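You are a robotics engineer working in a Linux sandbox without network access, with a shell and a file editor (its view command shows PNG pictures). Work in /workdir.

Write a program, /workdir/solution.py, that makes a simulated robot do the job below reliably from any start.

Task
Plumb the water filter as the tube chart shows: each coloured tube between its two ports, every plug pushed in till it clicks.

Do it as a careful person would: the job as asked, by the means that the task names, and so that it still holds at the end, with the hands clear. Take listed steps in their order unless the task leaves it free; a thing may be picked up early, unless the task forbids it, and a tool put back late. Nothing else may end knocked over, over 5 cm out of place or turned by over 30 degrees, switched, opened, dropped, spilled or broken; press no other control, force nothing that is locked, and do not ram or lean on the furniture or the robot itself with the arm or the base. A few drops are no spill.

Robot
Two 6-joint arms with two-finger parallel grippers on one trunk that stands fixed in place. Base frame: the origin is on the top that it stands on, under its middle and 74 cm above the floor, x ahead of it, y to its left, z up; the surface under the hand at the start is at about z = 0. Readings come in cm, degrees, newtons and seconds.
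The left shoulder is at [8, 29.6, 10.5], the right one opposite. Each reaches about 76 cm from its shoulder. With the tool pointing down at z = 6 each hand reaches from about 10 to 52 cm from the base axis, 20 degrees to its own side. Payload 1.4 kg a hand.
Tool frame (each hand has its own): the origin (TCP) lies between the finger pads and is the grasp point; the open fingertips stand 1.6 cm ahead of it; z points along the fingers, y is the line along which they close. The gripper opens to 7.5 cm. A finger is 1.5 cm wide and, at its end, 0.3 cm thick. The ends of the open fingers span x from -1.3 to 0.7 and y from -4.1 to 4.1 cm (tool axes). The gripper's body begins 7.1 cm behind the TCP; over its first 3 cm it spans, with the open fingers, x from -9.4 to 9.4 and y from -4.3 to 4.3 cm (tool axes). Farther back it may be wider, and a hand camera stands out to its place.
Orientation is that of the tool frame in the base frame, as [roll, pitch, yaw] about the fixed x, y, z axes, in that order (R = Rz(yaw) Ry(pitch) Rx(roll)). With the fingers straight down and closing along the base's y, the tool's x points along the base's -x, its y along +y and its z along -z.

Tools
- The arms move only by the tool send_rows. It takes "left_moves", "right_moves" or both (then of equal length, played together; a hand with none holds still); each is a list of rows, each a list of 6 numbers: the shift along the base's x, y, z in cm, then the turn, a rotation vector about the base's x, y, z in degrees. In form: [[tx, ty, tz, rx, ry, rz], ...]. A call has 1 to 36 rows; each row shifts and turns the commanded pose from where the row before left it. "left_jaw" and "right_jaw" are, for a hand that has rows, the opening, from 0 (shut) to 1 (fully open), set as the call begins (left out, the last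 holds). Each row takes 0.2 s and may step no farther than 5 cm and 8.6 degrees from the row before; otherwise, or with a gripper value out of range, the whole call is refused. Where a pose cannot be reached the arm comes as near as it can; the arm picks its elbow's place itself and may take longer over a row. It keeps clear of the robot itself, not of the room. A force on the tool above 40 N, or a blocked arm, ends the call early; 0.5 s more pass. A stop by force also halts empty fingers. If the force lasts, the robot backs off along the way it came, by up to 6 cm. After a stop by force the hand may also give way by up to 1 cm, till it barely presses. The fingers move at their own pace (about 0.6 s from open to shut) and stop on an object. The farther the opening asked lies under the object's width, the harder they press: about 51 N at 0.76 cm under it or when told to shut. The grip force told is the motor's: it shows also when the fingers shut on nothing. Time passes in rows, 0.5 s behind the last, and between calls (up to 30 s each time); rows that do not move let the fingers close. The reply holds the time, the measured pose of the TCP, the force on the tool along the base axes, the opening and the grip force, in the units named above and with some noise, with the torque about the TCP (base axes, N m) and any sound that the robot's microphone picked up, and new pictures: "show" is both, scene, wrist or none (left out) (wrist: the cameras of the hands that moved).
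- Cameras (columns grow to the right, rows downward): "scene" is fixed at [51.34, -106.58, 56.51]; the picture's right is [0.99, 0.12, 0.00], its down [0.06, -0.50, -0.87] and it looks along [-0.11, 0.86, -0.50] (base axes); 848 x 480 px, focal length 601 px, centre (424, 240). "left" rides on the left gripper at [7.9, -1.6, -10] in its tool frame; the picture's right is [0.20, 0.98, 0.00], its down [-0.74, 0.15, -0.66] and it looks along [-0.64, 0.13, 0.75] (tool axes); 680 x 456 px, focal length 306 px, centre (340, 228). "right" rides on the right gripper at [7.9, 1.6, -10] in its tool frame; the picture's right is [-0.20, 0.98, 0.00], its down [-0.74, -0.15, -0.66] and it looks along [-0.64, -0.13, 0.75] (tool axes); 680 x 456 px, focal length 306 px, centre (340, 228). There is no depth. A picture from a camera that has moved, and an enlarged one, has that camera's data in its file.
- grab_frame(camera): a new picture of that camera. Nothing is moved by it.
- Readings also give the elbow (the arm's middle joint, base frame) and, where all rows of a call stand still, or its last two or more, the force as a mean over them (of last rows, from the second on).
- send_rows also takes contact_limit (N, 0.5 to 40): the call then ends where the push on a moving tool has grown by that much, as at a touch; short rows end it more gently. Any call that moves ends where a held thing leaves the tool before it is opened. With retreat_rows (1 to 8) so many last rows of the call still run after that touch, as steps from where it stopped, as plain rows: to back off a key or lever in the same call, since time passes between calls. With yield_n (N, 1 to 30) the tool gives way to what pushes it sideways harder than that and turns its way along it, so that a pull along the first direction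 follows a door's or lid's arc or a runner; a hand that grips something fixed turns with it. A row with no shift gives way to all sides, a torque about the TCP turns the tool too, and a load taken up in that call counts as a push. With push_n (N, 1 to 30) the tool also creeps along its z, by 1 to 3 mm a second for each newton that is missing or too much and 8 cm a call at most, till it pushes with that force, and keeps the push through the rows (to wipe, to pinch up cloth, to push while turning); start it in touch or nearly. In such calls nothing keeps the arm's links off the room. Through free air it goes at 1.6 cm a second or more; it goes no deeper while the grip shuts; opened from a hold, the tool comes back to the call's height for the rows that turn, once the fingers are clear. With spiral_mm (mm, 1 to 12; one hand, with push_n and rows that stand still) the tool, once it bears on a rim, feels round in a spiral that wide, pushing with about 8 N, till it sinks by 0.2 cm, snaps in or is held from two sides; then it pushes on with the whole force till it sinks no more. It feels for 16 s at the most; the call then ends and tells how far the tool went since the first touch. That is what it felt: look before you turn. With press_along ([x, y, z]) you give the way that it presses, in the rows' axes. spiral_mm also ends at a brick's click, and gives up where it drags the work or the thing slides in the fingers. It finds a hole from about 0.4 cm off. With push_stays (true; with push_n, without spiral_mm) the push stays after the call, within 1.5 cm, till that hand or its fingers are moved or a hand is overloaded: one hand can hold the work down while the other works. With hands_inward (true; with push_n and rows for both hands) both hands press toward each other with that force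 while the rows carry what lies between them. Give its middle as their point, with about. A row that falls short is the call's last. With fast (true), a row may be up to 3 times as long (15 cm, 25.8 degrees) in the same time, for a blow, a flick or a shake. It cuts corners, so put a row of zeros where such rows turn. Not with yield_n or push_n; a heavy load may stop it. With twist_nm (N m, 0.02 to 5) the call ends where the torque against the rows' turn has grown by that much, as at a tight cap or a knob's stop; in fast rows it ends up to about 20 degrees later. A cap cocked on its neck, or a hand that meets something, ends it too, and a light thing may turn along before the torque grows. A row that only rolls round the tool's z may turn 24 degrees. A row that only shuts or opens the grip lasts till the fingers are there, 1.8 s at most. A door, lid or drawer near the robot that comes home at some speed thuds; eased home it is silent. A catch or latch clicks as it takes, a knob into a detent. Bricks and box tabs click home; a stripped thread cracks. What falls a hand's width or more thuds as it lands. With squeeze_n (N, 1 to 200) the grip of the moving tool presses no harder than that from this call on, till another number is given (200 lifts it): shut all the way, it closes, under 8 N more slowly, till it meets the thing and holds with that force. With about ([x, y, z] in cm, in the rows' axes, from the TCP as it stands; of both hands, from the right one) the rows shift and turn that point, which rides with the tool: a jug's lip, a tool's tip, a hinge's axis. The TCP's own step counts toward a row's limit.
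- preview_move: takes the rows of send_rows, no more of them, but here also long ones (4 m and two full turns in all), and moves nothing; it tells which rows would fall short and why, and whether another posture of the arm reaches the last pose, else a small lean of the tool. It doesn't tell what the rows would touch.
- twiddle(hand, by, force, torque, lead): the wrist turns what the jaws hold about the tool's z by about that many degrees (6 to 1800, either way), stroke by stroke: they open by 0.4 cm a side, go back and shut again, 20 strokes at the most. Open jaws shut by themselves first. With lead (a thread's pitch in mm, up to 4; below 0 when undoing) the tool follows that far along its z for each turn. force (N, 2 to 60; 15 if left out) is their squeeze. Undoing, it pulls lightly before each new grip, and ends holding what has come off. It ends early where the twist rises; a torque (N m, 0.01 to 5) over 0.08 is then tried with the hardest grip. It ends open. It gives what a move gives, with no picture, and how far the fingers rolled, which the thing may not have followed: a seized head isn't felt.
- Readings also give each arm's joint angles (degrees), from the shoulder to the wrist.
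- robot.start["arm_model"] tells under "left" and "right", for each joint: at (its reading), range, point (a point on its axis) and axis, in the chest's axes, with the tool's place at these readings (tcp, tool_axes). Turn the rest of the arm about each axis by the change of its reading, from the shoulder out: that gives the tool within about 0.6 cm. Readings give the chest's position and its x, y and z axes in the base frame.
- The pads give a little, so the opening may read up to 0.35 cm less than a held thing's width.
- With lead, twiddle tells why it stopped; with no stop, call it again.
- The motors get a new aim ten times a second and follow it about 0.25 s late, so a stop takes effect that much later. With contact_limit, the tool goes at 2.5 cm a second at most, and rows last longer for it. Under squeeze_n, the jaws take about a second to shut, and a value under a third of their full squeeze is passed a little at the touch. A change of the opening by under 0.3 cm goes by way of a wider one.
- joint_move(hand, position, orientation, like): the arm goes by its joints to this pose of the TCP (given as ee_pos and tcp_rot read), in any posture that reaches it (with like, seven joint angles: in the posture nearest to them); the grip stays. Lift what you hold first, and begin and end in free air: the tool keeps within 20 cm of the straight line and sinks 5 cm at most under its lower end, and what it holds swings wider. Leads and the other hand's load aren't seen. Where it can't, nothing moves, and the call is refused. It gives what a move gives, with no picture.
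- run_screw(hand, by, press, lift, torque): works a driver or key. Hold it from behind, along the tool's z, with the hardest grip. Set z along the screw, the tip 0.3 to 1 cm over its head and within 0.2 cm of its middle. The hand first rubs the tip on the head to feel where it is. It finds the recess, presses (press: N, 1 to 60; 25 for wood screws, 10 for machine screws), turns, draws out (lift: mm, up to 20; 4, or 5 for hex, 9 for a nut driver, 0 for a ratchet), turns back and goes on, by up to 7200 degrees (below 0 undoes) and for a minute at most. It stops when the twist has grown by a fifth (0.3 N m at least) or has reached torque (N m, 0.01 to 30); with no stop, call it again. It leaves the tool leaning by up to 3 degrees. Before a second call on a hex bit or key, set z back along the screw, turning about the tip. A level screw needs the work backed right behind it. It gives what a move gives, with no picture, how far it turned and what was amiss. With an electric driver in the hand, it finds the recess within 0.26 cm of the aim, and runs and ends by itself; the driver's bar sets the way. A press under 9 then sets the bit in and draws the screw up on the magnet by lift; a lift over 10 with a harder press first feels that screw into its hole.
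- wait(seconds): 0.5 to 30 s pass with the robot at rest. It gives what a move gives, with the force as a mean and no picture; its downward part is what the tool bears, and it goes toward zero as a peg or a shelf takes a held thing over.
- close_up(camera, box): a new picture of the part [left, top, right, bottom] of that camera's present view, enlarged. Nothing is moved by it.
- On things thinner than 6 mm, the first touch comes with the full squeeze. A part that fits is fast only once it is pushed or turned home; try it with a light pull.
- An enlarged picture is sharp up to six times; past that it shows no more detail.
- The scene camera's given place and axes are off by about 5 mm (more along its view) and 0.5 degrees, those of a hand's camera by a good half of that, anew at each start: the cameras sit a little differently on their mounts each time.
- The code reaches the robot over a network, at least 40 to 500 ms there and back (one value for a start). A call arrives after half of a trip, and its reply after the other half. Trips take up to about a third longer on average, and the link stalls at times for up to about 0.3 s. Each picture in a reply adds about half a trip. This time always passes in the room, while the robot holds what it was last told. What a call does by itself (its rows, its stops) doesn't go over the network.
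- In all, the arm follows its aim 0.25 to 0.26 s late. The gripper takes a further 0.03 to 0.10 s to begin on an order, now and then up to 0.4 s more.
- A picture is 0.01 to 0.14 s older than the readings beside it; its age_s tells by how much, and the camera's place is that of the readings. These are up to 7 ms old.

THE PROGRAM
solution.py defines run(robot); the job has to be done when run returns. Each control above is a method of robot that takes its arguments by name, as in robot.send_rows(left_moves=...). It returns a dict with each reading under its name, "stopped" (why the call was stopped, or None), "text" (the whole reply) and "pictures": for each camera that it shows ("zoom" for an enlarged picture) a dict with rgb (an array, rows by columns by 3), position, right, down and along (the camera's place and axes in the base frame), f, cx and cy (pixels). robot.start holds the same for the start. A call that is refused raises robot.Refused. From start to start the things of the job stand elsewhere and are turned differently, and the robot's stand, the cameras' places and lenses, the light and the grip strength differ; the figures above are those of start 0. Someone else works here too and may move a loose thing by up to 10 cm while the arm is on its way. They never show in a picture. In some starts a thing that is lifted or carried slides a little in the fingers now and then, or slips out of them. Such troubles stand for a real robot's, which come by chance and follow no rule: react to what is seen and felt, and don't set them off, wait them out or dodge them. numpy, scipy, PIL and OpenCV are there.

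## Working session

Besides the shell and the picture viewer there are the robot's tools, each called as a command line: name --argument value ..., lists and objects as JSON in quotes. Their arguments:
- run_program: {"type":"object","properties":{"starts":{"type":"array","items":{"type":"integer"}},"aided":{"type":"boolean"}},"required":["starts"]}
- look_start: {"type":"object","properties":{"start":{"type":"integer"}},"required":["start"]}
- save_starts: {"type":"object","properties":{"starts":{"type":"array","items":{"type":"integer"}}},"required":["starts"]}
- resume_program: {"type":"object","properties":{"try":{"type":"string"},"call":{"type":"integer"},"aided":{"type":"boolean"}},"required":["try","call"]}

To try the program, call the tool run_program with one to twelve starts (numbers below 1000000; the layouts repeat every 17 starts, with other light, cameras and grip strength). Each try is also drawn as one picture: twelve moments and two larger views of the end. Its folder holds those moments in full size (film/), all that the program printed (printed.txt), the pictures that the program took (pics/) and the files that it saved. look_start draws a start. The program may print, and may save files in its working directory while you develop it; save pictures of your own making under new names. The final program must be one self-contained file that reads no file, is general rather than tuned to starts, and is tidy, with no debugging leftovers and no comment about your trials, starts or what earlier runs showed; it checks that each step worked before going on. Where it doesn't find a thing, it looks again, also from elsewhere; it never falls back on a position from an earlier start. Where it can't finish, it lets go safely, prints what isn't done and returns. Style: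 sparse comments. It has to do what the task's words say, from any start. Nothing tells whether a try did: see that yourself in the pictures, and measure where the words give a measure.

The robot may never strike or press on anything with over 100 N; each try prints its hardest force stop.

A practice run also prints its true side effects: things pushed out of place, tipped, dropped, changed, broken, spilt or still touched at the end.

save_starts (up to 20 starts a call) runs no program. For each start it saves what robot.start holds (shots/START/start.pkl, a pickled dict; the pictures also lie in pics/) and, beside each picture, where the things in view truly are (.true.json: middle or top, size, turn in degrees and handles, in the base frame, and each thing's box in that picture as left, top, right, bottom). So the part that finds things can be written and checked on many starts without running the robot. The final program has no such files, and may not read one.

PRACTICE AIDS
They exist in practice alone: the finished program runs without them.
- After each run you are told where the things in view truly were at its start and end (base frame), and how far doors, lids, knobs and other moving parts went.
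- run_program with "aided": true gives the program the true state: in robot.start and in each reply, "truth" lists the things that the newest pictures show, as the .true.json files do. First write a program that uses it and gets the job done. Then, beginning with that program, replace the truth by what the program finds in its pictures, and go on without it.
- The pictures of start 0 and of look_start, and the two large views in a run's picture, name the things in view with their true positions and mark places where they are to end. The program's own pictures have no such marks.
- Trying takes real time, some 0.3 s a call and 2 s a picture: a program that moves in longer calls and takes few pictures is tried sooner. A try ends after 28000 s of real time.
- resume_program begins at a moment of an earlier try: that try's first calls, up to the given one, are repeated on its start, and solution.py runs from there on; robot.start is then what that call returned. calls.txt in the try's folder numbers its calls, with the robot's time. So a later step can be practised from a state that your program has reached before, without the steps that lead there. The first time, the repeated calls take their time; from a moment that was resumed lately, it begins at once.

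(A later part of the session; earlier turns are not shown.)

```bash
cd /workdir; cat parts/p6_plan.py
```

```text
SLANT, PLUMB = np.float64(-41), np.float64(90)
OPEN, AJAR, NARROW, LIFT = 3.4, 3.0, 2.6, 12.0
FIRST, SECOND = (3.5, 3.9), (1.5, 3.0)  # how far over and behind its port a first and a second plug arrive
STEM = PLUG_TIP - PLUG_FRONT
FINGERTIPS = np.array([(x, y, 1.6) for x in (0.55, -0.3) for y in (-0.85, 0.85)])
BEARINGS = np.arange(0, 360, 10.)


def usual_grip(theta):
    """A plug's middle and axis in the tool's axes; one that can be pushed in is held by its rear."""
    t = np.radians(theta)
    axis, pad = np.stack([np.sin(t), 0 * t, np.cos(t)], -1), np.array([0.05, 0, 1.0])
    return pad + ((abs(theta) < 55) * (1.3 - axis @ pad))[..., None] * axis, axis


def slant_of(grip):
    return np.degrees(np.arctan2(grip[1][..., 0], grip[1][..., 2]))


def grip_of(tool, middle, axis):
    """How the fingers hold a plug that they have closed on."""
    return apply(inverse(tool), middle) * [1, 0, 1], unit(axis @ tool[:3, :3] * [1, 0, 1])


def holding(grip, middle, axis, closing):
    """Tool poses that bring a held plug to a place, with the fingers closing along a direction."""
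    R = tool_axes(axis, closing, slant_of(grip))
    return pose(R, middle - (R @ grip[0][..., None])[..., 0])


def spun(axis, theta, spin):
    """The line of closing that is level, with the fingers pointing down, when spin is 0."""
    across = unit(np.cross(axis, UP) + [1e-6, 0, 0]) * np.sign(theta)[..., None]
    spin = np.radians(spin)[..., None]
    return np.cos(spin) * across + np.sin(spin) * np.cross(axis, across)


def grasps(middle, axis, theta, spin=0.0):
    T = holding(usual_grip(theta), middle, axis, spun(axis, theta, spin))
    return shifted(T, np.maximum(0.1 - apply(T, FINGERTIPS)[..., 2].min(-1), 0)[..., None] * UP)


def drawn_back(T, axis, back, up):
    """The tool moved away from a plug, across its axis."""
    return shifted(T, np.asarray(back)[..., None] * np.cross(axis, T[..., :3, 1]) + np.asarray(up)[..., None] * UP)


def u_line(middle, axis, side, length):
    """Points along a tube in its rest shape, from one plug's tip round to the other's."""
    back = np.array([-PLUG_TIP, 2, length / 2, length - 2, length, length - 2, length / 2, 2, -PLUG_TIP])
    across = U_WIDTH * np.array([0, 0, 0, 0, 0.5, 1, 1, 1, 1])
    return middle[..., None, :] - back[:, None] * axis[..., None, :] + across[:, None] * side[..., None, :]


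def hanging_line(middle, axis, side, length):
    """The like for a tube that is held by one plug; its far half hangs from the bend, down to the table."""
    bend = middle + length * unit(-axis - 0.27 * norm(axis[..., :2])[..., None] * UP)
    leg = unit(0.9 * axis - UP)
    line = np.stack([middle + PLUG_TIP * axis, middle - 2 * axis, (middle - length * axis + 2 * bend + 3 * middle) / 6, bend,
                     *(bend + 4.2 * side + k * leg for k in (2, length / 2, length, length + 4.5))], -2)
    return np.maximum(line, [-999, -999, PLUG_RADIUS])


def densify(line, parts=3):
    steps = np.arange((line.shape[-2] - 1) * parts + 1) / parts
    return np.maximum(1 - abs(steps[:, None] - np.arange(line.shape[-2])), 0) @ line


def plug_rod(middle, axis):
    return rods([middle + 0.9 * axis, middle - 0.8 * axis], PLUG_RADIUS)


def arch_rods(a, b, axis, length):
    """The space in and under a tube from an upright plug at a to a plug at b, whose end makes the last two rods."""
    span = (b - a) * [1, 1, 0]
    rise = np.sqrt(max(length ** 2 - 0.2 * norm(span) ** 2, 16))
    level = np.array([[0.4], [0.6], [0.82], [1]])
    lean = -axis * [1, 1, 0] * 0.25 / max(norm(axis[:2]), 0.25)
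    middle = (a + b) / 2 + rise * (level * UP + level ** 1.3 * lean)
    half = np.array([[0.44], [0.36], [0.22], [0.02]]) * span + np.array([[0.3], [0.6], [1.1], [0.4]]) * unit(span)
    return np.concatenate([rods([a, *(middle - half), *(middle + half)[::-1]], 0.7),
                           np.c_[middle - half, middle + half, np.full(4, 0.3)][:3],
                           rods([middle[0] + half[0], b], 0.5), plug_rod(b, axis)])


def ease(room, poses, gap, ignore=(), enough=36, bonus=0.0, spare=4):
    """How comfortable each sequence of tool poses is: about 1 at best, below -5 if it is not possible.

    The most promising ones are tried till enough are found.
    """
    q = room.cal.reading(poses)
    limber = np.minimum(joint_room(q).min(-1) - spare, 12) / 20
    for T in room.mishaps:
        bonus = bonus - 0.5 * (norm(apply(poses[:, 0], MARKS) - apply(T, MARKS)).max(1) < 3.5)
    order = np.argsort(-limber - bonus)
    order, rated = order[limber[order] > 0][:300], np.full(len(q), -9.0)
    for part in np.array_split(order, 1 + len(order) // 20):
        firm, soft = room.clearances(q[part].reshape(-1, 6), gap, ignore).reshape(q[part].shape[:2] + (2,)).min(1).T
        rated[part] = np.where(firm < -0.25, -9, limber[part] + 1.5 * np.minimum(firm, 0.2) + 0.3 * np.minimum(soft, 0.6)
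                               + 0.4 * np.minimum(soft + 0.6, 0))
        if (rated > 0).sum() >= enough:
            break
    return rated + bonus


def port_ease(room, port, grip, colour, hover, spare=4):
    """The ease of pushing a held plug into a port and leaving it, for each bearing."""
    seated = holding(grip, port + PLUG_FRONT * UP, -UP, room.across(BEARINGS))
    poses = [seated, *(drawn_back(seated, -UP, *step) for step in ((0, hover[0] + STEM), (hover[1], hover[0] + STEM), (4, 1)))]
    aims = sprung(np.nan_to_num(room.cal.reading(seated)), grip[0] + PLUG_TIP * grip[1], np.array([0, 0, 23, 0, 0, 0]))
    strain = np.minimum(own_room(aims, *body_spheres('right', aims, forward('right', aims), 1.3)[:2]) - 1.5, joint_room(aims) / 3)
    return ease(room, np.stack(poses, 1), 2.2, (colour,), bonus=0.25 * np.clip(strain, -4, 0), spare=spare)


def withdrawal(T, axis, back, early, late, parts):
    """Poses by which the hand draws back from a standing plug, rising at once or toward the end."""
    return np.stack([drawn_back(T, axis, back * part, early * (1 - np.exp(-back * part / 1.4)) + late * part ** 2)
                     for part in parts], -3)


def way_out(room, T, axis, gap):
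    """The best such way that ends clear of the tubes."""
    back, early, late = grid([4., 5.5, 7, 9], [0., 1, 2, 3.2], [0.5, 2, 4])
    poses = withdrawal(T, axis, back, early, late, (0.1, 0.2, 0.35, 0.5, 0.7, 1))
    q = room.cal.reading(poses)
    free = room.clearances(q.reshape(-1, 6), gap).reshape(q.shape[:2] + (2,))
    rated = (5 * np.minimum(free[..., 0], 0.5).mean(1) + 3 * np.minimum(free[..., 0].min(1), 0)
             + 0.5 * np.minimum(free[..., 1], 0).mean(1) + np.minimum(free[:, -1].min(1), 1.2)
             - 0.05 * np.hypot(back, early + late) + 0.5 * np.minimum(joint_room(q).min(1) - 3, 0))
    return poses[rated.argmax()]


def lift_of(plug):
    return max(PORT_TOP + PLUG_TIP + SECOND[0] - plug[0][2], 0.8) * UP


def way_up(room, T, plug):
    """Poses that lift a hanging plug. From a low one the hand first draws its camera out of the tube's loop."""
    for back in (3.5, 2.5, 1.5) if plug[0][2] < LOW else ():
        for rise in (0.4, 1.4, 2.4):
            way = drawn_back(T, plug[1], back * np.array([0.5, 1, 1]), [0.6 * rise, rise, max(lift_of(plug)[2], rise)])
            q, spine = room.cal.reading(way), way[:, None, :3, 3] - T[:3, 3] + plug[0] + np.array([[0.8], [2.3]]) * plug[1]
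            free = min(room.clearances(q, 1.3)[:, 0].min(), (room.firm_distance(spine) - [PLUG_RADIUS, 0.35]).min())
            if free > 0 and joint_room(q).min() > 2:
                return way[1:]
    return [shifted(T, lift_of(plug))]


def setting_down(plug, goal):
    """The move that bears a plug's tip on that of a goal, and turns its axis most of the way."""
    R = turn_onto(plug[1], unit(0.4 * plug[1] + 0.6 * goal[1]))
    return pose(R, goal[0] + PLUG_TIP * goal[1] - 0.45 * UP - R @ (plug[0] + PLUG_TIP * plug[1]))


def second_grasp(room, colour, seat, plug, length, ends, move=np.eye(4)):
    """The best way to take a hanging plug to a port, whose ease is given for each slant, or else through a move.

    Gives its rating, the slant and spin of the grasp, and the bearing at the port.
    """
    room = copy.copy(room)
    room.tubes = {**room.tubes, colour: np.r_[arch_rods(seat, *plug[:2], length)[:-2], plug_rod(seat, -UP)]}
    theta, spin = grid(list(ends), BEARINGS)
    T = grasps(plug[0], plug[1], theta, spin)
    twist = angle(T[:, None, :3, 1] * [1, 1, 0], room.across(BEARINGS))
    then = np.array([ends[t] for t in theta]) - (twist / 90) ** 2
    way = withdrawal(T, plug[1], 5., np.clip(7.8 - plug[0][2], 0, 3), 1., (0, 0.2, 0.45, 1))
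    low = plug[0][2] < LOW
    # At a steep slant the hand's camera bears on the tube's bend, and a plug with nothing under it gives way
    risk = np.maximum(theta + 37, 0) / 25 * (1 + (T[:, :3, 1] @ (seat - plug[0]) > -1)) * (1 + 2 * low)
    rated = ease(room, np.concatenate([way, np.stack([shifted(T, lift_of(plug)), move @ T], 1)], 1), AJAR, enough=40,
                 bonus=then.max(1) - abs(theta + 40) / 100 - risk - 0.3 * low)
    k = rated.argmax()
    return rated[k], theta[k], spin[k], BEARINGS[then[k].argmax()]


def end_ease(room, port, other, colour):
    """The ease of a second port for each slant; a long tube from a port behind the hand would bend round its body."""
    behind = ramp(angle(room.across(BEARINGS - 90), (other - port) * [1, 1, 0]), 70, 40) * (norm(other - port) > 10)
    return {theta: port_ease(room, port, usual_grip(theta), colour, SECOND) - behind * (4.8 + theta / 10)
            for theta in np.arange(-45, -14, 5.)}


def perch(room, seat, away):
    """The nearest place where the free plug beside a seated one stands firm, pointing into a cartridge.

    Gives its middle, and the shift of its tip from where that would hang.
    """
    crests = apply(room.cal.board, np.stack(grid(np.arange(-5.25, 5.3, 0.25), CARTRIDGES, [0]), 1))
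    shifts = 0.85 * (crests - seat - 3.58 * away) * [1, 1, 0]
    middles = (seat + 4.1 * away + 0.76 * shifts) * [1, 1, 0] + ON_CREST * UP
    k = (norm(shifts) + 9 * (norm((middles - seat)[:, :2]) < 3.9)).argmin()
    return middles[k], shifts[k]


def rest_place(room, seat, away, length):
    """Where that plug is to rest, and the shift that lands it there; no shift if it is left to hang."""
    middle, shift = perch(room, seat, away)
    if norm(shift) < min(2 * sag(length) - 1.4, 2.8):
        return middle, shift
    x, y, z = apply(inverse(room.cal.board), seat + BESIDE * away)
    off = y - CARTRIDGES[abs(CARTRIDGES - y).argmin()]
    return apply(room.cal.board, [x, y + np.sign(off) * max(3 - abs(off), 0) * (abs(x) < 6.8), z - sag(length)]), None


def other_rests(room, seat, away, length):
    """The places where it may be instead: on either side of the nearest cartridge, or on it."""
    x, y, z = apply(inverse(room.cal.board), seat + BESIDE * away)
    crest = CARTRIDGES[abs(CARTRIDGES - y).argmin()]
    beside = [(x, crest + side * np.sign(y - crest), z - sag(length)) for side in (3.1, -3.1)]
    return [*apply(room.cal.board, beside), perch(room, seat, away)[0]]


def detour_rating(room, colour, seat, away, length, ends):
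    """The rating for standing a low plug on a cartridge, and taking it from there."""
    middle, shift = perch(room, seat, away)
    if norm(shift) > 4.4:
        return -3
    return max(second_grasp(room, colour, seat, (middle, leaning(seat, away, middle)), length, ends)[0] - 1.2, -3)


def first_ports(room, colour, ports, length):
    """For either side (along the tool's y) that the other plug may be on: a rating, a port and a bearing."""
    places, grip = apply(room.cal.board, PORT_XYZ[ports]), usual_grip(SLANT)
    ends, best = [end_ease(room, *pair, colour) for pair in (places, places[::-1])], {}
    for k in (0, 1):
        seat, first = places[k] + PLUG_FRONT * UP, port_ease(room, places[k], grip, colour, FIRST)
        for side in (1, -1):
            aways = side * room.across(BEARINGS)
            rests = [rest_place(room, seat, away, length) for away in aways]
            crowd = room.tube_distance(densify(u_line(seat, -UP, aways, length)), (colour,)).min(1)
            rated = (first + 0.3 * np.minimum(crowd - 2, 0) - (angle(aways, places[1 - k] - places[k]) / 80) ** 2
                     - [0 if shift is None else 0.08 * shift @ shift for _, shift in rests])
            promise = rated + [0.35 * rest[2] for rest, _ in rests]
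            for j in [j for j in np.argsort(-promise)[:3] if rated[j] > max(best.get(side, (0,))[0] - 2.2, -2)]:
                rest, shift = rests[j]
                then = second_grasp(room, colour, seat, (rest, leaning(seat, aways[j], rest)), length, ends[1 - k])[0]
                if shift is not None:
                    landing = holding(grip, seat + shift + (STEM + 0.6) * UP, -UP, side * aways[j])
                    then += max(min(ease(room, landing[None, None], 1.3, (colour,), spare=2)[0], 0), -3)
                elif then < 1.2:
                    then = max(then, detour_rating(room, colour, seat, aways[j], length, ends[1 - k]))
                best[side] = max(best.get(side, (-9,)), (rated[j] + then, ports[k], BEARINGS[j]))
    return best


def plumbing_order(room, tubes):
    """The hand works best from the side where no tube stands yet, so it goes outward from the best first tube."""
    tubes = sorted(tubes, key=lambda tube: -PORT_XYZ[tube.ports, 1].sum())

    def rating(tube, done):
        then = copy.copy(room)
        then.plugged = {port for other in done for port in other.ports}
        then.tubes = {other.colour: arch_rods(*apply(room.cal.board, PORT_XYZ[other.ports] + PLUG_FRONT * UP), -UP, other.length)
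                      for other in done}
        return max(first_ports(then, tube.colour, tube.ports, tube.length).values(), default=(-9,))[0]

    rightward = np.array([rating(tube, tubes[:k]) for k, tube in enumerate(tubes)])
    leftward = np.array([rating(tube, tubes[k + 1:]) for k, tube in enumerate(tubes)])
    others = np.cumsum(leftward) - leftward + rightward.sum() - np.cumsum(rightward)
    first = max(np.argsort(-others - np.maximum(leftward, rightward))[:3], key=lambda k: others[k] + rating(tubes[k], []))
    return tubes[first:] + tubes[:first][::-1]


def pick_ways(T, lift):
    return np.stack([T, shifted(T, 5 * UP), shifted(T, lift * UP)], -3)


def finger_room(plug, closing, others, gap):
    """The opening and the sideways shift that keep the fingers off other plugs."""
    sides = np.full(2, gap / 2)
    for other in others:
        offset = other[0] - plug[0]
        if abs(offset @ plug[1]) < 2.6:
            k = int(offset @ closing > 0)
            sides[k] = np.clip(abs(offset @ closing) / 2 - 0.15, 0.85, sides[k])
    return sides.sum(), (sides[1] - sides[0]) / 2 * closing


def places_to_lay(room, colour, length, side, start, theta):
    """Free places (midway between the plugs), directions, tool poses and ratings for a tube to be picked at a slant."""
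    x, y, yaw = grid(np.arange(-20, 75, 2.5), np.arange(-90, 35, 2.5), np.arange(0, 360, 10.))
    centre = np.stack([x, y, np.full_like(x, PLUG_RADIUS)], 1)
    keep = np.maximum(room.overhang(centre), room.overhang(centre - length * heading(yaw)) - 3) < 0
    keep[keep] = np.repeat(room.firm_distance(centre[::36], False) > 4, 36)[keep]
    centre, yaw = centre[keep], yaw[keep]
    for swing in (10, -10):
        middle = centre - side * U_WIDTH / 2 * heading(yaw + 90)
        q = in_parts(room.cal.reading, pick_ways(grasps(middle, heading(yaw + swing), theta), 9), 1000)
        keep = (joint_room(q).min(1) > 6) & ((theta == SLANT) | (abs(q[:, 0, 5]) < 70))
        centre, yaw, middle = centre[keep], yaw[keep], middle[keep]
    line = densify(u_line(middle, heading(yaw), side * heading(yaw + 90), length), 2)
    firm = in_parts(lambda part: room.firm_distance(part, False).min(1), line)
    soft = in_parts(lambda part: room.tube_distance(part, (colour,)).min(1), line)
    rated = 0.3 * (np.minimum(np.minimum(firm, soft + 0.5), 3.5) - 3.5)
    rated -= (norm(centre - start) + norm(centre - room.cal.board[:3, 3])) / 150
    picks = np.concatenate([pick_ways(grasps(middle, heading(yaw + swing), theta), 9)[:, ::2] for swing in (10, -10)], 1)
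    return [values[firm > 1.5] for values in (centre, yaw, picks, rated - (theta != SLANT))]


def lay_way(room, colour, grip, places):
    """The rating and the tool pose for laying down a tube; its other plug is on the grip's side grip[2]."""
    centre, yaw, picks, rated = (np.repeat(values, 3, 0) for values in places)
    theta, axis = slant_of(grip), heading(yaw)
    closing = spun(axis, theta, np.tile([0., -20, 20], len(places[0])))
    dip = np.radians(max(-SLANT - abs(theta), 0) if theta < 0 else max(60 - theta, 0))
    T = holding(grip, centre - grip[2] * U_WIDTH / 2 * spun(axis, theta, 0.0) + (0.15 + PLUG_TIP * np.sin(dip)) * UP,
                np.cos(dip) * axis - np.sin(dip) * UP, closing)
    T = shifted(T, np.maximum(0.25 - apply(T, FINGERTIPS)[..., 2].min(-1), 0)[:, None] * UP)
    ways, rated = pick_ways(T, LIFT), rated - 0.8 * abs(closing[:, 2])
    keep = joint_room(room.cal.reading(ways)).min(1) > 4
    if not keep.any():
        return -9, None
    rated = ease(room, np.concatenate([ways[keep], picks[keep]], 1), 2.6, (colour,), 12, rated[keep])
    return rated.max(), T[keep][rated.argmax()]


def lies_flat(plug):
    return abs(plug[1][2]) < 0.2 and plug[0][2] < 1.5


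def pick_options(room, colour, plugs):
    """Ways to take a plug of a free tube: rating, side of the other plug, plug, slant, spin, skew, other plugs.

    A lying plug may be taken at a skew; the closing fingers then turn it.
    """
    options = []
    for plug in plugs:
        others = [other for other in plugs if other is not plug] or [(room.tubes[colour][:, :3].mean(0),)]
        for low, high in ((60, 95), (100, 115), (120, 135), (-130, -100), (-95, -75), (-70, -15), (SLANT, SLANT)):
            theta, spin, skew = grid(np.arange(low, high + 1, 5.), np.arange(-180, 180, 7.5), np.arange(-40, 41, 10.))
            keep = (skew == 0) | (abs(spin) < 25) & (abs(theta) > 70) & lies_flat(plug)
            theta, spin, skew = theta[keep], spin[keep], skew[keep]
            T = grasps(plug[0], turn(skew[:, None] * UP) @ plug[1], theta, spin)
            askew = abs(T[:, 2, 1]) + np.maximum(T[:, 2, 2] + 0.3, 0)
            bonus = -3 * askew - abs(skew) / 60 - abs(abs(theta) - 90) / 150 + 0.1 * min(plug[2] - 0.6, 0)
            rated = ease(room, pick_ways(T, 9)[askew < 0.7], NARROW, (colour,), 5, bonus[askew < 0.7])
            if rated.size and rated.max() > -5:
                k = np.flatnonzero(askew < 0.7)[rated.argmax()]
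                side = np.sign(T[k, :3, 1] @ (others[0][0] - plug[0]))
                options.append((rated.max(), side, plug, theta[k], spin[k], skew[k], others))
    return sorted(options, key=lambda option: -option[0])


def turning_pick(room, colour, options, places):
    """The best of these ways to take a tube that lets it be laid at one of the places; or None."""
    best, choice = -5, None
    for option in options:
        if option[0] + 0.5 > best:
            rating = option[0] + lay_way(room, colour, (*usual_grip(option[3]), option[1]), places)[0]
            best, choice = (rating, option) if rating > best else (best, choice)
    return choice


def vantage(room, now, gap, points, slopes, distances, apart=(), ignore=(), wide=False):
    """A posture near `now` from which the hand's camera sees these points, and not as the eyes `apart` do.

    With wide, they may lie toward a side of the picture.
    """
    bearing, slope, distance = grid(np.arange(0, 360, 15.), slopes, distances)
    toward = -(np.sin(np.radians(slope))[:, None] * heading(bearing) + np.cos(np.radians(slope))[:, None] * UP)
    eyes = points.mean(0) - distance[:, None] * toward
    sight = points[:, None, None] + np.arange(1.5, 18)[:, None] * unit(eyes - points[:, None])[:, :, None]
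    cost = 200 * ramp(room.distance(sight, ignore).min(2), 0.6, 0).mean(0) + 3 * (distance - min(distances))
    for eye in apart:
        cost += 8 * np.maximum(55 - angle(toward, points.mean(0) - eye), 0)
    k, roll, aside = grid(np.arange(len(eyes)), np.arange(0, 360, 20.), [0, -0.5, 0.5] if wide else [0])
    R = turn(toward[k] * roll[:, None]) @ turn_onto(unit([0, -0.36, 1] + aside[:, None] * [1, 0.1, 0]), toward[k])
    q = in_parts(room.cal.reading, pose(R, eyes[k]) @ inverse(room.cal.mount), 2000)
    order = np.flatnonzero(joint_room(q) > 6)
    order = order[np.argsort((cost[k] + norm((q - now) * [1.5, 1, 1, 1, 1, 0.7]))[order])][:1500]
    for part in np.array_split(order, 1 + len(order) // 30):
        good = room.clearance(q[part], gap) > 2
        if good.any():
            return q[part[good.argmax()]]
    raise Setback('there is no place to look from')
```

```bash
cd /workdir; sed -n 1,300p parts/p7_job.py
```

```text
SURVEY = np.array([(-10, -15, 92, 85, 130, -95), (25, -15, 92, 85, 135, -100), (45, -5, 85, 85, 130, -95),
                   (0, -25, 105, 84, 90, 0), (-50, -15, 92, 85, 45, 100), (-20, -15, 92, 85, 50, 95),
                   (15, -15, 92, 85, 45, 100)], float)
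POKES = np.stack(grid(*[np.arange(-0.7, 0.71, 0.07)] * 2), 1)  # places ahead of and beside a hole as seen


class Tube:
    def __init__(self, colour, ports):
        self.colour, self.ports, self.seated = colour, ports, []
        self.length = 6 + 0.54 * norm(PORT_XYZ[ports[0]] - PORT_XYZ[ports[1]])  # from its plugs to its bend
        self.place = None
        self.away = self.rest = None  # once a plug is seated: the other's bearing from it, and where that should be
        self.plan, self.side = None, 1
        self.misses = self.turns = self.stands = 0


class Job:
    def __init__(self, robot):
        self.arm = Arm(robot)
        self.room, self.cal = self.arm.room, self.arm.cal
        self.white, self.tubes = None, []
        self.held = None  # the plug's middle and axis in the tool's axes, and the side of the other plug
        self.taken = None  # the tool's pose when it closed, and the plug's
        self.offsets = [np.array([-0.04, 0])]  # how far ahead of and beside their pictures the holes have been felt

    def port(self, index):
        return apply(self.cal.board, PORT_XYZ[index])

    def shots(self, tube, views):
        return [(view, tint(view, tube.colour, self.white)) for view in views]

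    def survey(self):
        """Parks the left arm, and finds the filter, the chart and the tubes."""
        arm, views, chart = self.arm, [], None
        left, right = arm.posture('left'), arm.posture()
        arm.follow([left, np.r_[left[0], -15, 110, 80, 90, 0], PARKED], 'left')
        arm.follow([right, np.r_[right[0], -20, 100, 82, 90, 0]], gap=0)
        for swing in (0, 12, -12):
            for q in SURVEY + [swing, 0, 0, 0, 0, 0]:
                if arm.follow([arm.posture(), q]):
                    raise Setback('the arm was stopped while looking round')
                views.append(arm.look())
            if calibrate(self.cal, views):
                self.white = plate_colour(views, self.cal.board)
                chart = read_chart(views, self.cal.board, self.white)
            if chart:
                break
        else:
            raise Setback('the filter and its chart could not be made out')
        self.room.chart = chart[0]
        self.tubes = [Tube(*item) for item in chart[1].items()]
        views = [table_view(view, self.room) for view in views]
        for tube in self.tubes:
            shots = self.shots(tube, views)
            plugs = lying_plugs(shots, self.cal.board[:3, 3], 54)
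            if plugs:
                self.note_lying(tube, plugs, tube_trace(shots, plugs))
        self.room.span_table()
        self.tubes = plumbing_order(self.room, self.tubes)

    def note_lying(self, tube, plugs, trace=()):
        tube.place = np.mean([plug[0] for plug in plugs], 0)
        parts = [plug_rod(*plug[:2]) for plug in plugs]
        if len(trace):
            parts.append(np.c_[trace, trace, np.full(len(trace), 0.5)])
        else:
            parts += [rods([middle, middle - tube.length * axis], 0.5) for middle, axis, _ in plugs]
        self.room.tubes[tube.colour] = np.concatenate(parts)

    def look_at(self, points, slopes, distances, *more):
        arm = self.arm
        arm.travel(vantage(self.room, arm.posture(), arm.gap, np.atleast_2d(points), slopes, distances, *more))
        view = arm.look()
        self.follow_filter(view)
        return view

    def follow_filter(self, view):
        """Keeps up with the filter, should it have been moved; tells whether this view shows where it is."""
        empty, board = np.setdiff1d(np.arange(len(PORTS)), list(self.room.plugged)).astype(int), self.cal.board
        ports, eye = self.port(empty), view.camera[:3, 3]
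        due = (view.sees(ports[:, None] + np.c_[RING, np.zeros(8)]).all(1) & (angle(eye - ports, UP) < 55)).sum()
        if due < 2:
            return False
        for reach in (0.5, 1.7, None):
            guess = board if reach else (find_board(view, board) or [None])[0]
            moved, agree = (None, 0) if guess is None else match_board(view, guess, empty, reach or 0.5)
            if agree >= max(2, due / 2) or (reach == 0.5 and agree >= due / 3):
                break
        else:
            return False
        change = moved @ inverse(board)
        if norm(apply(change, ports) - ports).min() > 0.3 and agree > 1:
            self.cal.board = moved
            for tube in self.tubes:
                tube.plan = None if norm(moved[:3, 3] - board[:3, 3]) > 1.5 else tube.plan
                if tube.seated:
                    parts, tube.rest = self.room.tubes[tube.colour], apply(change, tube.rest)
                    parts[:, :6] = apply(change, parts[:, :6].reshape(-1, 3)).reshape(-1, 6)
        return True

    def search_spots(self, tube):
        x, y = grid(np.arange(-10, 80, 18.), np.arange(-80, 40, 18.))
        spots = np.stack([x, y, np.full_like(x, 2)], 1)
        spots = spots[(self.room.overhang(spots) < 8) & (self.room.firm_distance(spots) > 0)]
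        if tube.place is None:
            return spots
        return np.r_[[tube.place], spots[np.argsort(norm(spots - tube.place))]]

    def find_free(self, tube):
        """The plugs of a tube that is in no port: where it was last, or else anywhere on the table."""
        for k, spot in enumerate(self.search_spots(tube)):
            try:
                view = self.look_at(spot, (0., 15, 30), (30, 36) if k else (22, 26, 30))
                shots = self.shots(tube, [table_view(view, self.room)])
                plugs = lying_plugs(shots, spot, 20)
                if plugs and (k or len(plugs) < 2 or norm(plugs[0][0] - spot) > 7):
                    spot = plugs[0][0]
                    view = self.look_at(spot, (0., 15, 30), (22, 26, 30))
                    shots = self.shots(tube, [table_view(view, self.room)])
                    plugs = lying_plugs(shots, spot, 16)
                if plugs and tube.misses < 2:
                    self.note_lying(tube, plugs, tube_trace(shots, plugs))
                    return plugs
                if plugs or self.room.firm_distance(spot, False) < 8:
                    raised = self.find_raised(tube, plugs[0][0] if plugs else spot * [1, 1, 0] + 4 * UP, 14, [view])
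                    plugs = [next((flat for flat in plugs if norm(flat[0] - plug[0]) < 0.6), plug) for plug in raised]
                if plugs:
                    self.note_lying(tube, plugs)
                    return plugs
            except Setback:
                continue
        raise Setback('it is nowhere to be seen')

    def another_view(self, tube, spots, views, slopes, distances, wide):
        """Adds to the views of these spots one from elsewhere."""
        spots, eyes = np.atleast_2d(spots), [view.camera[:3, 3] for view in views]
        view = self.look_at(np.r_[spots + 0.8 * UP, spots - 0.8 * UP], slopes, distances, eyes, [tube.colour], wide)
        views.append(filter_view(view, self.room))

    def find_raised(self, tube, centre, reach, views=()):
        """The loose plugs near a point, in any pose, from two views or more."""
        views, spots = [filter_view(view, self.room) for view in views], centre
        for sure in (None, 0.58, 0.5, 0.44)[len(views):]:
            self.another_view(tube, spots, views, (15., 30, 45), (26, 31, 36), False)
            if sure:
                plugs = raised_plugs(self.shots(tube, views), self.room, centre, reach)
                if plugs and plugs[0][2] > sure - 0.1 * (tube.colour == 'black'):
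                    return plugs
                spots = [plug[0] for plug in plugs] or spots
        return []

    def find_hanging(self, tube):
        """The free plug of a tube whose other plug is seated: where it should rest, or else where it may have fallen."""
        (seat, away), doubtful = self.stance(tube), []
        others = [rest for rest in other_rests(self.room, seat, away, tube.length) if norm(rest - tube.rest) > 1.2]
        for rest in (tube.rest, *others):
            views, spots = [], rest
            for sure in (None, 0.48, 0.45):
                self.another_view(tube, spots, views, (30., 40, 52), (20, 24, 29), True)
                if sure:
                    plug = hanging_plug(self.shots(tube, views), self.room, seat, away, tube.length, rest)
                    if plug[2] > sure:
                        return plug
                    if plug[2] < 0.35:
                        break
                    doubtful.append(plug)
                    spots = plug[0]
        if doubtful and tube.misses % 2 == 0:
            return max(doubtful, key=lambda plug: plug[2])
        for plug in self.find_raised(tube, seat, 24):
            return plug
        raise Setback('its second plug is not to be seen')

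    def confirm(self, tube, plug, closing, lies):
        """Takes a last look at a plug from near by; gives its middle and axis."""
        view, (middle, axis) = self.arm.look(), plug[:2]
        steep = angle(view.camera[:3, 3] - middle, -axis) > 40
        frame = np.stack([axis, closing, np.cross(axis, closing)], 1)
        spread = [0.35 if steep else 0.05, 0.35, 0, 0, 0, 4] if lies else [0.03, 0.15, 0.15, 0, 0, 0]
        *seen, match = fit_plug(self.shots(tube, [view]), middle, axis, spread, frame, pull=0.005)
        if match[0] < 0.24 and tube.misses % 2 == 0:
            raise Setback('its plug is not where it was')
        return seen if lies and match[0] > 0.35 else (middle, axis)

    def close_on(self, T, middle, axis, side, behind=0):
        """Shuts the fingers on a plug, or on the tube this far behind it."""
        arm = self.arm
        arm.settle(T, apply(inverse(T), middle - behind * axis), 3)
        if not 0.3 < arm.grip(0.15 * bool(behind)) < 1.6:
            raise Setback('the fingers missed its plug')
        slipped = arm.gap < 1.1 and not behind
        middle = middle + 1.7 * axis * (slipped and arm.gap < 0.8)
        self.held, self.taken = (*grip_of(arm.tool, middle, axis), side), (arm.tool, (middle, axis))
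        if slipped:
            raise Setback('the fingers closed behind its plug')

    def take(self, tube, plug, theta, spin, skew, others):
        """Takes a plug of a free tube from above."""
        aimed, wide = turn(skew * UP) @ plug[1], OPEN + abs(skew) / 40
        closing, T = spun(aimed, theta, spin), grasps(plug[0], aimed, theta, spin)
        roomy = self.room.distance(plug[0] + np.array([[-0.6], [0.6]]) * wide * closing, [tube.colour]).min() > 0.8
        gap, shift = finger_room(plug, closing, others, wide if roomy and abs(closing[2]) < 0.2 else wide - OPEN + NARROW)
        self.arm.travel(self.cal.reading(shifted(T, shift + 5 * UP)), gap)
        middle, axis = self.confirm(tube, plug, spun(plug[1], theta, spin), lies_flat(plug))
        aimed = turn(skew * UP) @ axis
        T = shifted(grasps(middle, aimed, theta, spin), shift - 0.5 * abs(closing[2]) * lies_flat(plug) * UP)
        self.arm.slide(drawn_back(T, aimed, -1.6 * np.sign(theta), 0))
        self.close_on(T, middle, aimed, np.sign((others[0][0] - middle) @ closing))

    def take_hanging(self, tube, plug, theta, spin, behind=0):
        T = drawn_back(grasps(plug[0] - behind * plug[1], plug[1], theta, spin), plug[1], -0.5 * bool(behind), 0)
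        way = way_out(self.room, T, plug[1], AJAR)[::-1]
        self.arm.travel(self.cal.reading(way[0]), AJAR)
        self.confirm(tube, plug, T[:3, 1], False)
        self.arm.slide(*way[1:], T, contact_limit=14)
        self.close_on(T, *plug[:2], 0, behind)

    def load(self, tube):
        """The points that a carried tube fills, for poses of the tool."""
        middle, axis, side = self.held

        def points(tool):
            return densify(hanging_line(apply(tool, middle), tool[:, :3, :3] @ axis, side * tool[:, :3, 1], tube.length))

        return points

    def still_holds(self, least=1.05):
        if not least < self.arm.gap < 1.6:
            raise Setback('it slipped from the fingers')

    def lift(self, tube):
        """Lifts the hand straight up, as far as it reaches."""
        poses = shifted(self.arm.tool, np.arange(max(LIFT + 1.8 - self.arm.tool[2, 3], 1))[:, None] * UP)
        self.arm.slide(poses[max(np.flatnonzero(joint_room(self.cal.reading(poses)) > 2), default=0)], step=2)
        self.room.tubes.pop(tube.colour, None)
        self.still_holds(0.3)

    def lay_down(self, tube, T):
        arm = self.arm
        arm.travel(self.cal.reading(shifted(T, LIFT * UP)), load=self.load(tube))
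        self.still_holds(0.3)
        arm.slide(shifted(T, 0.6 * UP))
        arm.settle(T, tries=2)
        middle, axis, side = self.held
        middle, axis = apply(T, middle), unit(T[:3, :3] @ axis * [1, 1, 0])
        self.note_lying(tube, [(middle + k * side * U_WIDTH * T[:3, 1], axis, 1) for k in (0, 1)])
        arm.grip(2.6)
        self.held = None
        arm.slide(shifted(T, 6 * UP), step=2)

    def places(self, tube, start, anyhow):
        """Where a tube may be laid to be picked at the slant, or (with anyhow) else from straight above."""
        places = [places_to_lay(self.room, tube.colour, tube.length, tube.side, start, theta) for theta in (SLANT, PLUMB)[:1 + anyhow]]
        return [np.concatenate(values) for values in zip(*places)]

    def first_plug(self, tube):
        """Takes a plug of a free tube to its port, or else lays the tube so that this can be done."""
        plugs = self.find_free(tube)
        tube.plan = tube.plan or first_ports(self.room, tube.colour, tube.ports, tube.length)
        if not tube.plan:
            raise Setback('its ports are out of reach')
        tube.side = max(tube.plan, key=tube.plan.get)
        options, top = pick_options(self.room, tube.colour, plugs), tube.plan[tube.side][0]
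        for rating, side, plug, theta, spin, skew, others in options:
            if theta == SLANT and abs(spin) < 10 and rating > -0.3 and tube.plan.get(side, (-9,))[0] > top - 0.3 - 0.15 * tube.turns:
                self.take(tube, plug, theta, spin, skew, others)
                self.lift(tube)
                _, port, bearing = tube.plan[side]
                self.arm.travel(self.cal.reading(self.over(self.port(port), bearing, *FIRST)), load=self.load(tube))
                self.seat(tube, port, bearing, FIRST)
                return
        places = self.places(tube, tube.place, tube.turns % 2 == 0)
        option = turning_pick(self.room, tube.colour, options, places)
        if option is None:
            raise Setback('it lies out of reach')
        self.take(tube, *option[2:])
        self.lift(tube)
        self.put_back(tube, places)
        tube.turns, tube.misses = tube.turns + 1, 0

    def put_back(self, tube, places):
        rating, T = lay_way(self.room, tube.colour, self.held, places)
        if rating < -5:
            raise Setback('there is no place to lay it')
        self.lay_down(tube, T)
        if tube.turns > 1:
            self.room.mishaps.append(T)

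    def second_plug(self, tube):
        arm, room, plug = self.arm, self.room, self.find_hanging(tube)
        (seat, away), port = self.stance(tube), np.setdiff1d(tube.ports, tube.seated)[0]
        self.note_hanging(tube, plug)
        ends = end_ease(room, self.port(port), seat, tube.colour)
        rating, theta, spin, bearing = second_grasp(room, tube.colour, seat, plug, tube.length, ends)
        if plug[0][2] < LOW and rating + 0.5 * tube.stands < detour_rating(room, tube.colour, seat, away, tube.length, ends):
            self.raise_plug(tube, plug)
        elif rating > -5:
            self.take_hanging(tube, plug, theta, spin)
            arm.slide(*way_up(room, arm.tool, plug), self.over(self.port(port), bearing, *SECOND))
            self.seat(tube, port, bearing, SECOND)
```

```bash
cd /workdir; sed -n 301,570p parts/p7_job.py; cat dev/u6.py; cat dev/ed.py
```

```text
        else:
            raise Setback('its second plug is out of reach')

    def raise_plug(self, tube, plug):
        """Takes the tube above a plug that hangs too low, and stands the plug on a cartridge."""
        behind, anywhere = max(ON_CREST - plug[0][2], 2.4), dict.fromkeys(np.arange(-45, -24, 5.), 0 * BEARINGS)
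        seat, away = self.stance(tube)
        middle = perch(self.room, seat, away)[0]
        goal = middle, leaning(seat, away, middle)
        rating, theta, spin, _ = second_grasp(self.room, tube.colour, seat, (plug[0] - behind * plug[1], plug[1]), tube.length,
                                              anywhere, setting_down(plug, goal))
        tube.stands += 1
        if rating < -5:
            raise Setback('it hangs out of reach')
        self.take_hanging(tube, plug, theta, spin, behind)
        self.stand(tube, goal)

    def stand(self, tube, goal):
        """Leaves a second plug in a pose beside the first."""
        arm, T = self.arm, self.taken[0]
        T = setting_down((apply(T, self.held[0]), T[:3, :3] @ self.held[1]), goal) @ T
        if norm(T[:3, 3] - arm.tool[:3, 3]) > 1:
            arm.slide(shifted(arm.tool, lift_of([apply(arm.tool, self.held[0])])), shifted(T, lift_of(goal)))
            arm.settle(shifted(T, 0.9 * UP), self.tip(), 2)
            arm.slide(T)
        arm.grip(AJAR)
        self.held = None
        self.note_hanging(tube, goal)
        arm.slide(*way_out(self.room, arm.tool, goal[1], arm.gap))

    def stance(self, tube):
        """The middle of a tube's first plug, and the way from there to where the other would hang by itself."""
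        return self.port(tube.seated[0]) + PLUG_FRONT * UP, self.room.across(tube.away)

    def note_hanging(self, tube, plug):
        tube.rest = plug[0]
        self.room.tubes[tube.colour] = arch_rods(self.stance(tube)[0], *plug[:2], tube.length)

    def tip(self):
        return self.held[0] + PLUG_TIP * self.held[1]

    def over(self, hole, bearing, height, back=0.0):
        """The tool's pose with the held plug upright and its tip this high over a hole."""
        T = holding((self.tip(), self.held[1]), hole + height * UP, -UP, self.room.across(bearing))
        return drawn_back(T, -UP, back, 0)

    def depth(self):
        return PORT_TOP - apply(self.arm.tool, self.tip())[2]

    def sight_hole(self, tube, port):
        """Where the port's hole is seen from just behind it; where the tube hides it, its neighbours tell."""
        arm, before, guess = self.arm, self.port(port), None
        asides = shifted(arm.tool, np.array([[2.4], [-2.6], [3.8], [-4]]) * arm.tool[:3, 1] + 0.7 * UP)
        q = self.cal.reading(asides)
        free = (joint_room(q) > 0) & (self.room.clearances(q, arm.gap, [tube.colour]) > [0, -1]).all(1)
        for T in [None, *asides[free][:3]]:
            if T is not None:
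                arm.slide(T)
            view = arm.look()
            pixels = locate_ports(view, self.port(port)[None], 0.6)[1]
            if not len(pixels) and self.follow_filter(view):
                if norm(self.port(port) - before) > 2:
                    raise Setback('its port is not where it was')
                ports = self.port(np.argsort(norm(PORT_XYZ - PORT_XYZ[port])))
                found, seen = locate_ports(view, ports, 0.6)
                if len(found):
                    guess, pixels = view.on_level(seen[0], PORT_TOP) + ports[0] - ports[found[0]], seen[found == 0]
            if len(pixels):
                return view.on_level(pixels[0], PORT_TOP)
        return self.port(port) if guess is None else guess

    def measure_grip(self):
        """Finds out how the plug sits in the fingers; the bigger a change, the clearer it has to be."""
        self.still_holds()
        view = self.arm.close_up(apply(self.arm.tool, self.held[0]), 2.4)
        grip, match = held_plug(view, self.cal.tool(view.q), self.held)
        if match > min(0.85 + 0.012 * angle(grip[1], self.held[1]), 1):
            self.held = (*grip, self.held[2])

    def best_bearing(self, tube, hole, bearing, hover):
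        """Suits the bearing to the plug's seat in the fingers; where none suits, the plug may go in a little aslant."""
        planned = self.held[1]
        self.measure_grip()
        rated = port_ease(self.room, hole, self.held, tube.colour, hover, -1) - (wrap(BEARINGS - bearing) / 18) ** 2
        if rated.max() > -3:
            return BEARINGS[rated.argmax()]
        if angle(self.held[1], planned) > 10:
            raise Setback('its plug is too far askew in the fingers')
        self.held = (self.tip() - PLUG_TIP * planned, planned, self.held[2])
        return bearing

    def other_plug(self, tube, rest=None):
        """Over what point the tube's free plug is seen beside the held one; it should be at `rest`, or else hang freely."""
        view = filter_view(self.arm.look(), self.room)
        held, away = apply(self.arm.tool, self.held[0]), unit(self.held[2] * self.arm.tool[:3, 1] * [1, 1, 0])
        rest = held + BESIDE * away - sag(tube.length) * UP if rest is None else rest
        middle, _, match = hanging_plug(self.shots(tube, [view]), self.room, held, away, tube.length, rest)
        return (middle if match > 0.3 else rest) * [1, 1, 0]

    def land(self, tube, hole, bearing, shift):
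        """Lowers a first plug by way of a shift from its hole, so that the other comes to stand on a cartridge."""
        arm, clear = self.arm, sag(tube.length) + 0.4
        arm.slide(self.over(hole + shift, bearing, FIRST[0]), self.over(hole + shift, bearing, clear), step=1, rest=8)
        error = (hole + shift + BESIDE * self.held[2] * self.room.across(bearing)) * [1, 1, 0] - self.other_plug(tube)
        T = shifted(arm.tool, error * (norm(error) < 1.5))
        arm.settle(T, self.tip(), 2)
        arm.slide(shifted(T, (0.6 + self.depth()) * UP), self.over(hole, bearing, 0.7), step=0.5)

    def seat(self, tube, port, bearing, hover):
        """Feels the held plug into a port, pushes it home and lets go."""
        arm, room = self.arm, self.room
        odds = (1 + norm((POKES - np.mean(self.offsets, 0)) / [0.2, 0.17]) ** 2) ** -1.7
        for tries in range(4):
            hole = self.sight_hole(tube, port)
            bearing = self.best_bearing(tube, hole, bearing, hover)
            seat, away = hole + PLUG_FRONT * UP, self.held[2] * room.across(bearing)
            rest, shift = (seat, None) if tube.seated else rest_place(room, seat, away, tube.length)
            if shift is None:
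                arm.slide(self.over(hole, bearing, hover[0]), self.over(hole, bearing, 0.7))
            else:
                self.land(tube, hole, bearing, shift)
            found = self.find_hole(hole, bearing, odds)
            if found is not None:
                if shift is not None and tries < 2 and not arm.clicks and norm((self.other_plug(tube, rest) - rest)[:2]) > 1.4:
                    arm.press(self.tip(), (self.over(found, bearing, 0.7), 0, 4))
                elif self.push_home(found, bearing, hole):
                    break
            arm.slide(shifted(arm.tool, (hover[0] + self.depth()) * UP), self.over(hole, bearing, *hover))
        else:
            raise Setback('its plug did not go in')
        arm.grip(AJAR)
        tube.seated.append(port)
        tube.away, tube.misses, self.held = bearing + 180 * (self.held[2] < 0), 0, None
        self.note_hanging(tube, (rest, -UP if len(tube.seated) > 1 else leaning(seat, away, rest)))
        way = way_out(room, arm.tool, -UP, arm.gap)
        room.plugged.add(port)
        arm.slide(*way)

    def find_hole(self, hole, bearing, odds):
        """Pokes round where a hole should be till the stem sinks in; gives the place, or None.

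        The odds of each place of POKES fall as it is tried.
        """
        arm, tip = self.arm, self.tip()
        axes = self.room.across(bearing + np.array([90, 0]))
        spots, catch = hole + POKES @ axes, np.exp(-(norm(POKES[:, None] - POKES) / 0.2) ** 2)
        aim, arm.clicks, rim = spots[(catch @ odds).argmax()], 0, 9
        for _ in range(7):
            above, below = self.over(aim, bearing, 0.5), self.over(aim, bearing, -0.45)
            arm.settle(above, tip, 2)
            arm.press(tip, (shifted(above, (arm.tool[2, 3] - above[2, 3]) * UP), 0, 0), (below, 0, 3), (below, 0, 1), (below, 8, 2))
            depth = self.depth()
            rim = min(rim, depth)
            if norm(arm.force[:2]) > 7.5:
                raise Setback('the hand bears on something beside the port')
            if depth > 2 and not arm.clicks:
                break
            if depth > min(0.7, rim + 0.5) or arm.clicks:
                odds *= 0.05 + catch[norm(spots - aim).argmin()]
                return aim
            self.still_holds()
            odds *= 1 - 0.9 * np.exp(-(norm((spots - apply(arm.tool, tip) - 0.12 * axes[0])[:, :2]) / 0.19) ** 4)
            aim = spots[(catch @ odds).argmax()]
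            arm.press(tip, (shifted(above, 0.3 * UP), 0, 3), (self.over(aim, bearing, 0.7), 0, 2))
        return None

    def push_home(self, hole, bearing, seen):
        """Pushes a plug whose stem is in its hole till it clicks; tells whether it then stands a light pull."""
        arm, seated = self.arm, self.over(hole, bearing, -STEM)
        for force in (21, 26, 30):
            if not arm.clicks:
                arm.press(self.tip(), (seated, force, 4))
        pushed = max(self.depth(), STEM + 0.3)
        for force in (6, 10, 14):
            arm.press(self.tip(), (seated, -force, 5))
            risen = pushed - self.depth()
            if risen > 1.5 or arm.force[2] < -3:
                break
        offset = self.room.across(bearing + np.array([90, 0])) @ (apply(arm.tool, self.tip()) - seen)
        arm.press(self.tip(), (seated, 0, 2))
        self.still_holds()
        if risen > 1.5 or not arm.clicks:
            return False
        self.offsets.append(np.clip(offset, -0.4, 0.4))
        return True

    def let_go(self, tube):
        """Puts down what the hand holds and gets the hand clear."""
        arm = self.arm
        try:
            if self.held is not None and arm.gap > 0.3:
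                if tube.seated:
                    self.stand(tube, self.taken[1])
                else:
                    self.lift(tube)
                    self.put_back(tube, self.places(tube, arm.tool[:3, 3], True))
                return
        except Setback:
            pass
        if self.held is not None and not tube.seated:
            if arm.gap > 0.3:
                arm.sink()
            tube.place = arm.tool[:3, 3] * [1, 1, 0] + PLUG_RADIUS * UP
        self.held = None
        arm.grip(3.0)
        arm.back_off()

    def step(self, tube):
        doubt = False
        try:
            self.second_plug(tube) if tube.seated else self.first_plug(tube)
        except Setback as setback:
            print(f'{tube.colour} tube: {setback}')
            tube.misses += 1
            self.room.mishaps.append(self.arm.tool)
            self.let_go(tube)
            tube.plan, doubt = None, tube.misses % 2 == 0 or 'port' in str(setback)
        if doubt or self.arm.popped:
            self.inspect()

    def inspect(self):
        """Looks over the filter, and takes ports that are empty off the list of those done."""
        self.arm.popped = False
        for y in (10, -10):
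            try:
                view = self.look_at(apply(self.cal.board, [0, y, PORT_TOP + 1]), (0., 15, 30, 45), (30, 36, 42), (), COLOURS, True)
            except Setback:
                continue
            empty = set(locate_ports(view, self.port(np.arange(len(PORTS))), 0.3)[0])
            self.room.plugged -= empty
            for tube in self.tubes:
                if set(tube.seated) & empty:
                    print(f'{tube.colour} tube: a plug has come out')
                    tube.place, tube.seated = self.stance(tube)[0], [port for port in tube.seated if port not in empty]
                    if tube.seated:
                        tube.away = azimuth(PORT_XYZ[sum(tube.ports) - tube.seated[0]] - PORT_XYZ[tube.seated[0]])
                        tube.rest = rest_place(self.room, *self.stance(tube), tube.length)[0]

    def plumb(self):
        for _ in range(2):
            for tube in self.tubes:
                tube.misses, steps = 0, 0
                while len(tube.seated) < 2 and tube.misses < 6 and steps < 14:
                    self.step(tube)
                    steps += 1
            self.inspect()
            if all(len(tube.seated) == 2 for tube in self.tubes):
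                return


def run(robot):
    job = Job(robot)
    try:
        job.survey()
        job.plumb()
    except (Setback, robot.Refused) as setback:
        print(f'Stopped: {setback}')
    for tube in job.tubes:
        missing = [PORT_NAMES[port] for port in tube.ports if port not in tube.seated]
        if missing:
            print(f'Not done: the {tube.colour} tube is not plugged into {" and ".join(missing)}')
    if job.tubes and all(len(tube.seated) == 2 for tube in job.tubes):
        print('All tubes are plugged in.')
from u3 import *
import time
D=pickle.load(open('/tmp/low.pkl','rb'))
def mk(kind):
    def f(view,white):
        rgb=cv2.GaussianBlur(view.rgb.astype(np.float32),(0,0),0.6)/np.float32(white)
        h,s,v=cv2.split(cv2.cvtColor(rgb,cv2.COLOR_RGB2HSV))
        if kind=='old': like=np.clip(1.15-np.hypot(s/.42,np.maximum(v-.4,0)/.45),0,1)
        elif kind[0]=='lin': like=np.clip(1.15-np.hypot(s/kind[3],np.maximum(v-kind[1],0)/kind[2]),0,1)
        elif kind[0]=='log': like=np.clip(1.15-np.hypot(s/kind[3],np.maximum(np.log(v/kind[1]+1e-3),0)/kind[2]),0,1)
        L=np.dstack([like,rgb]).astype(np.float32); L[view.hidden>0]=np.nan; return L
    return f
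def evaluate(f,hp=hanging_plug,verbose=False):
    T,F=[],[]; per={}
    for d in D:
        L={n:f(v,d['white']) for n,v in d['vs'].items()}
        for n,ns,args,res in d['H']:
            p=hp([(d['vs'][k],L[k]) for k in ns],d['room'],*args); e=norm(p[0]-d['true'][0]); aimed=norm(args[3]-d['true'][0])<1.6
            (T if e<.9 else F).append((p[2],aimed,e))
            if aimed: per.setdefault(d['s'],[]).append('%.2f%s'%(p[2],'' if e<.9 else 'x'))
            if verbose: print(d['s'],n,len(ns),aimed,p[0],'%.2f e %.1f'%(p[2],e))
    T,F=np.array(T),np.array(F)
    print('true',len(T),'aimed',int(T[:,1].sum()),np.percentile(T[T[:,1]>0,0],[0,25,50,100]),'err %.2f'%T[:,2].mean(),'| false',len(F),'aimed',int(F[:,1].sum()),np.sort(F[:,0])[::-1][:5]); print('    ',' | '.join(k+' '+' '.join(v) for k,v in per.items()),flush=True)
if __name__=='__main__':
    for kind in eval(sys.argv[1]):
        t=time.time(); print(kind,end=' '); evaluate(mk(kind))
def sub(path, old, new, count=1):
    s=open(path).read(); assert old in s,(path,old[:60]); open(path,'w').write(s.replace(old,new,count))
def cut(path, a, b, new):
    s=open(path).read(); i=s.index(a); j=s.index(b,i) if b else len(s); open(path,'w').write(s[:i]+new+s[j:])
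P1,P2,P3,P4,P5,P6,P7=['/workdir/parts/'+n for n in ('p1_geometry.py','p2_calibration.py','p3_room.py','p4_arm.py','p5_sight.py','p6_plan.py','p7_job.py')]
```

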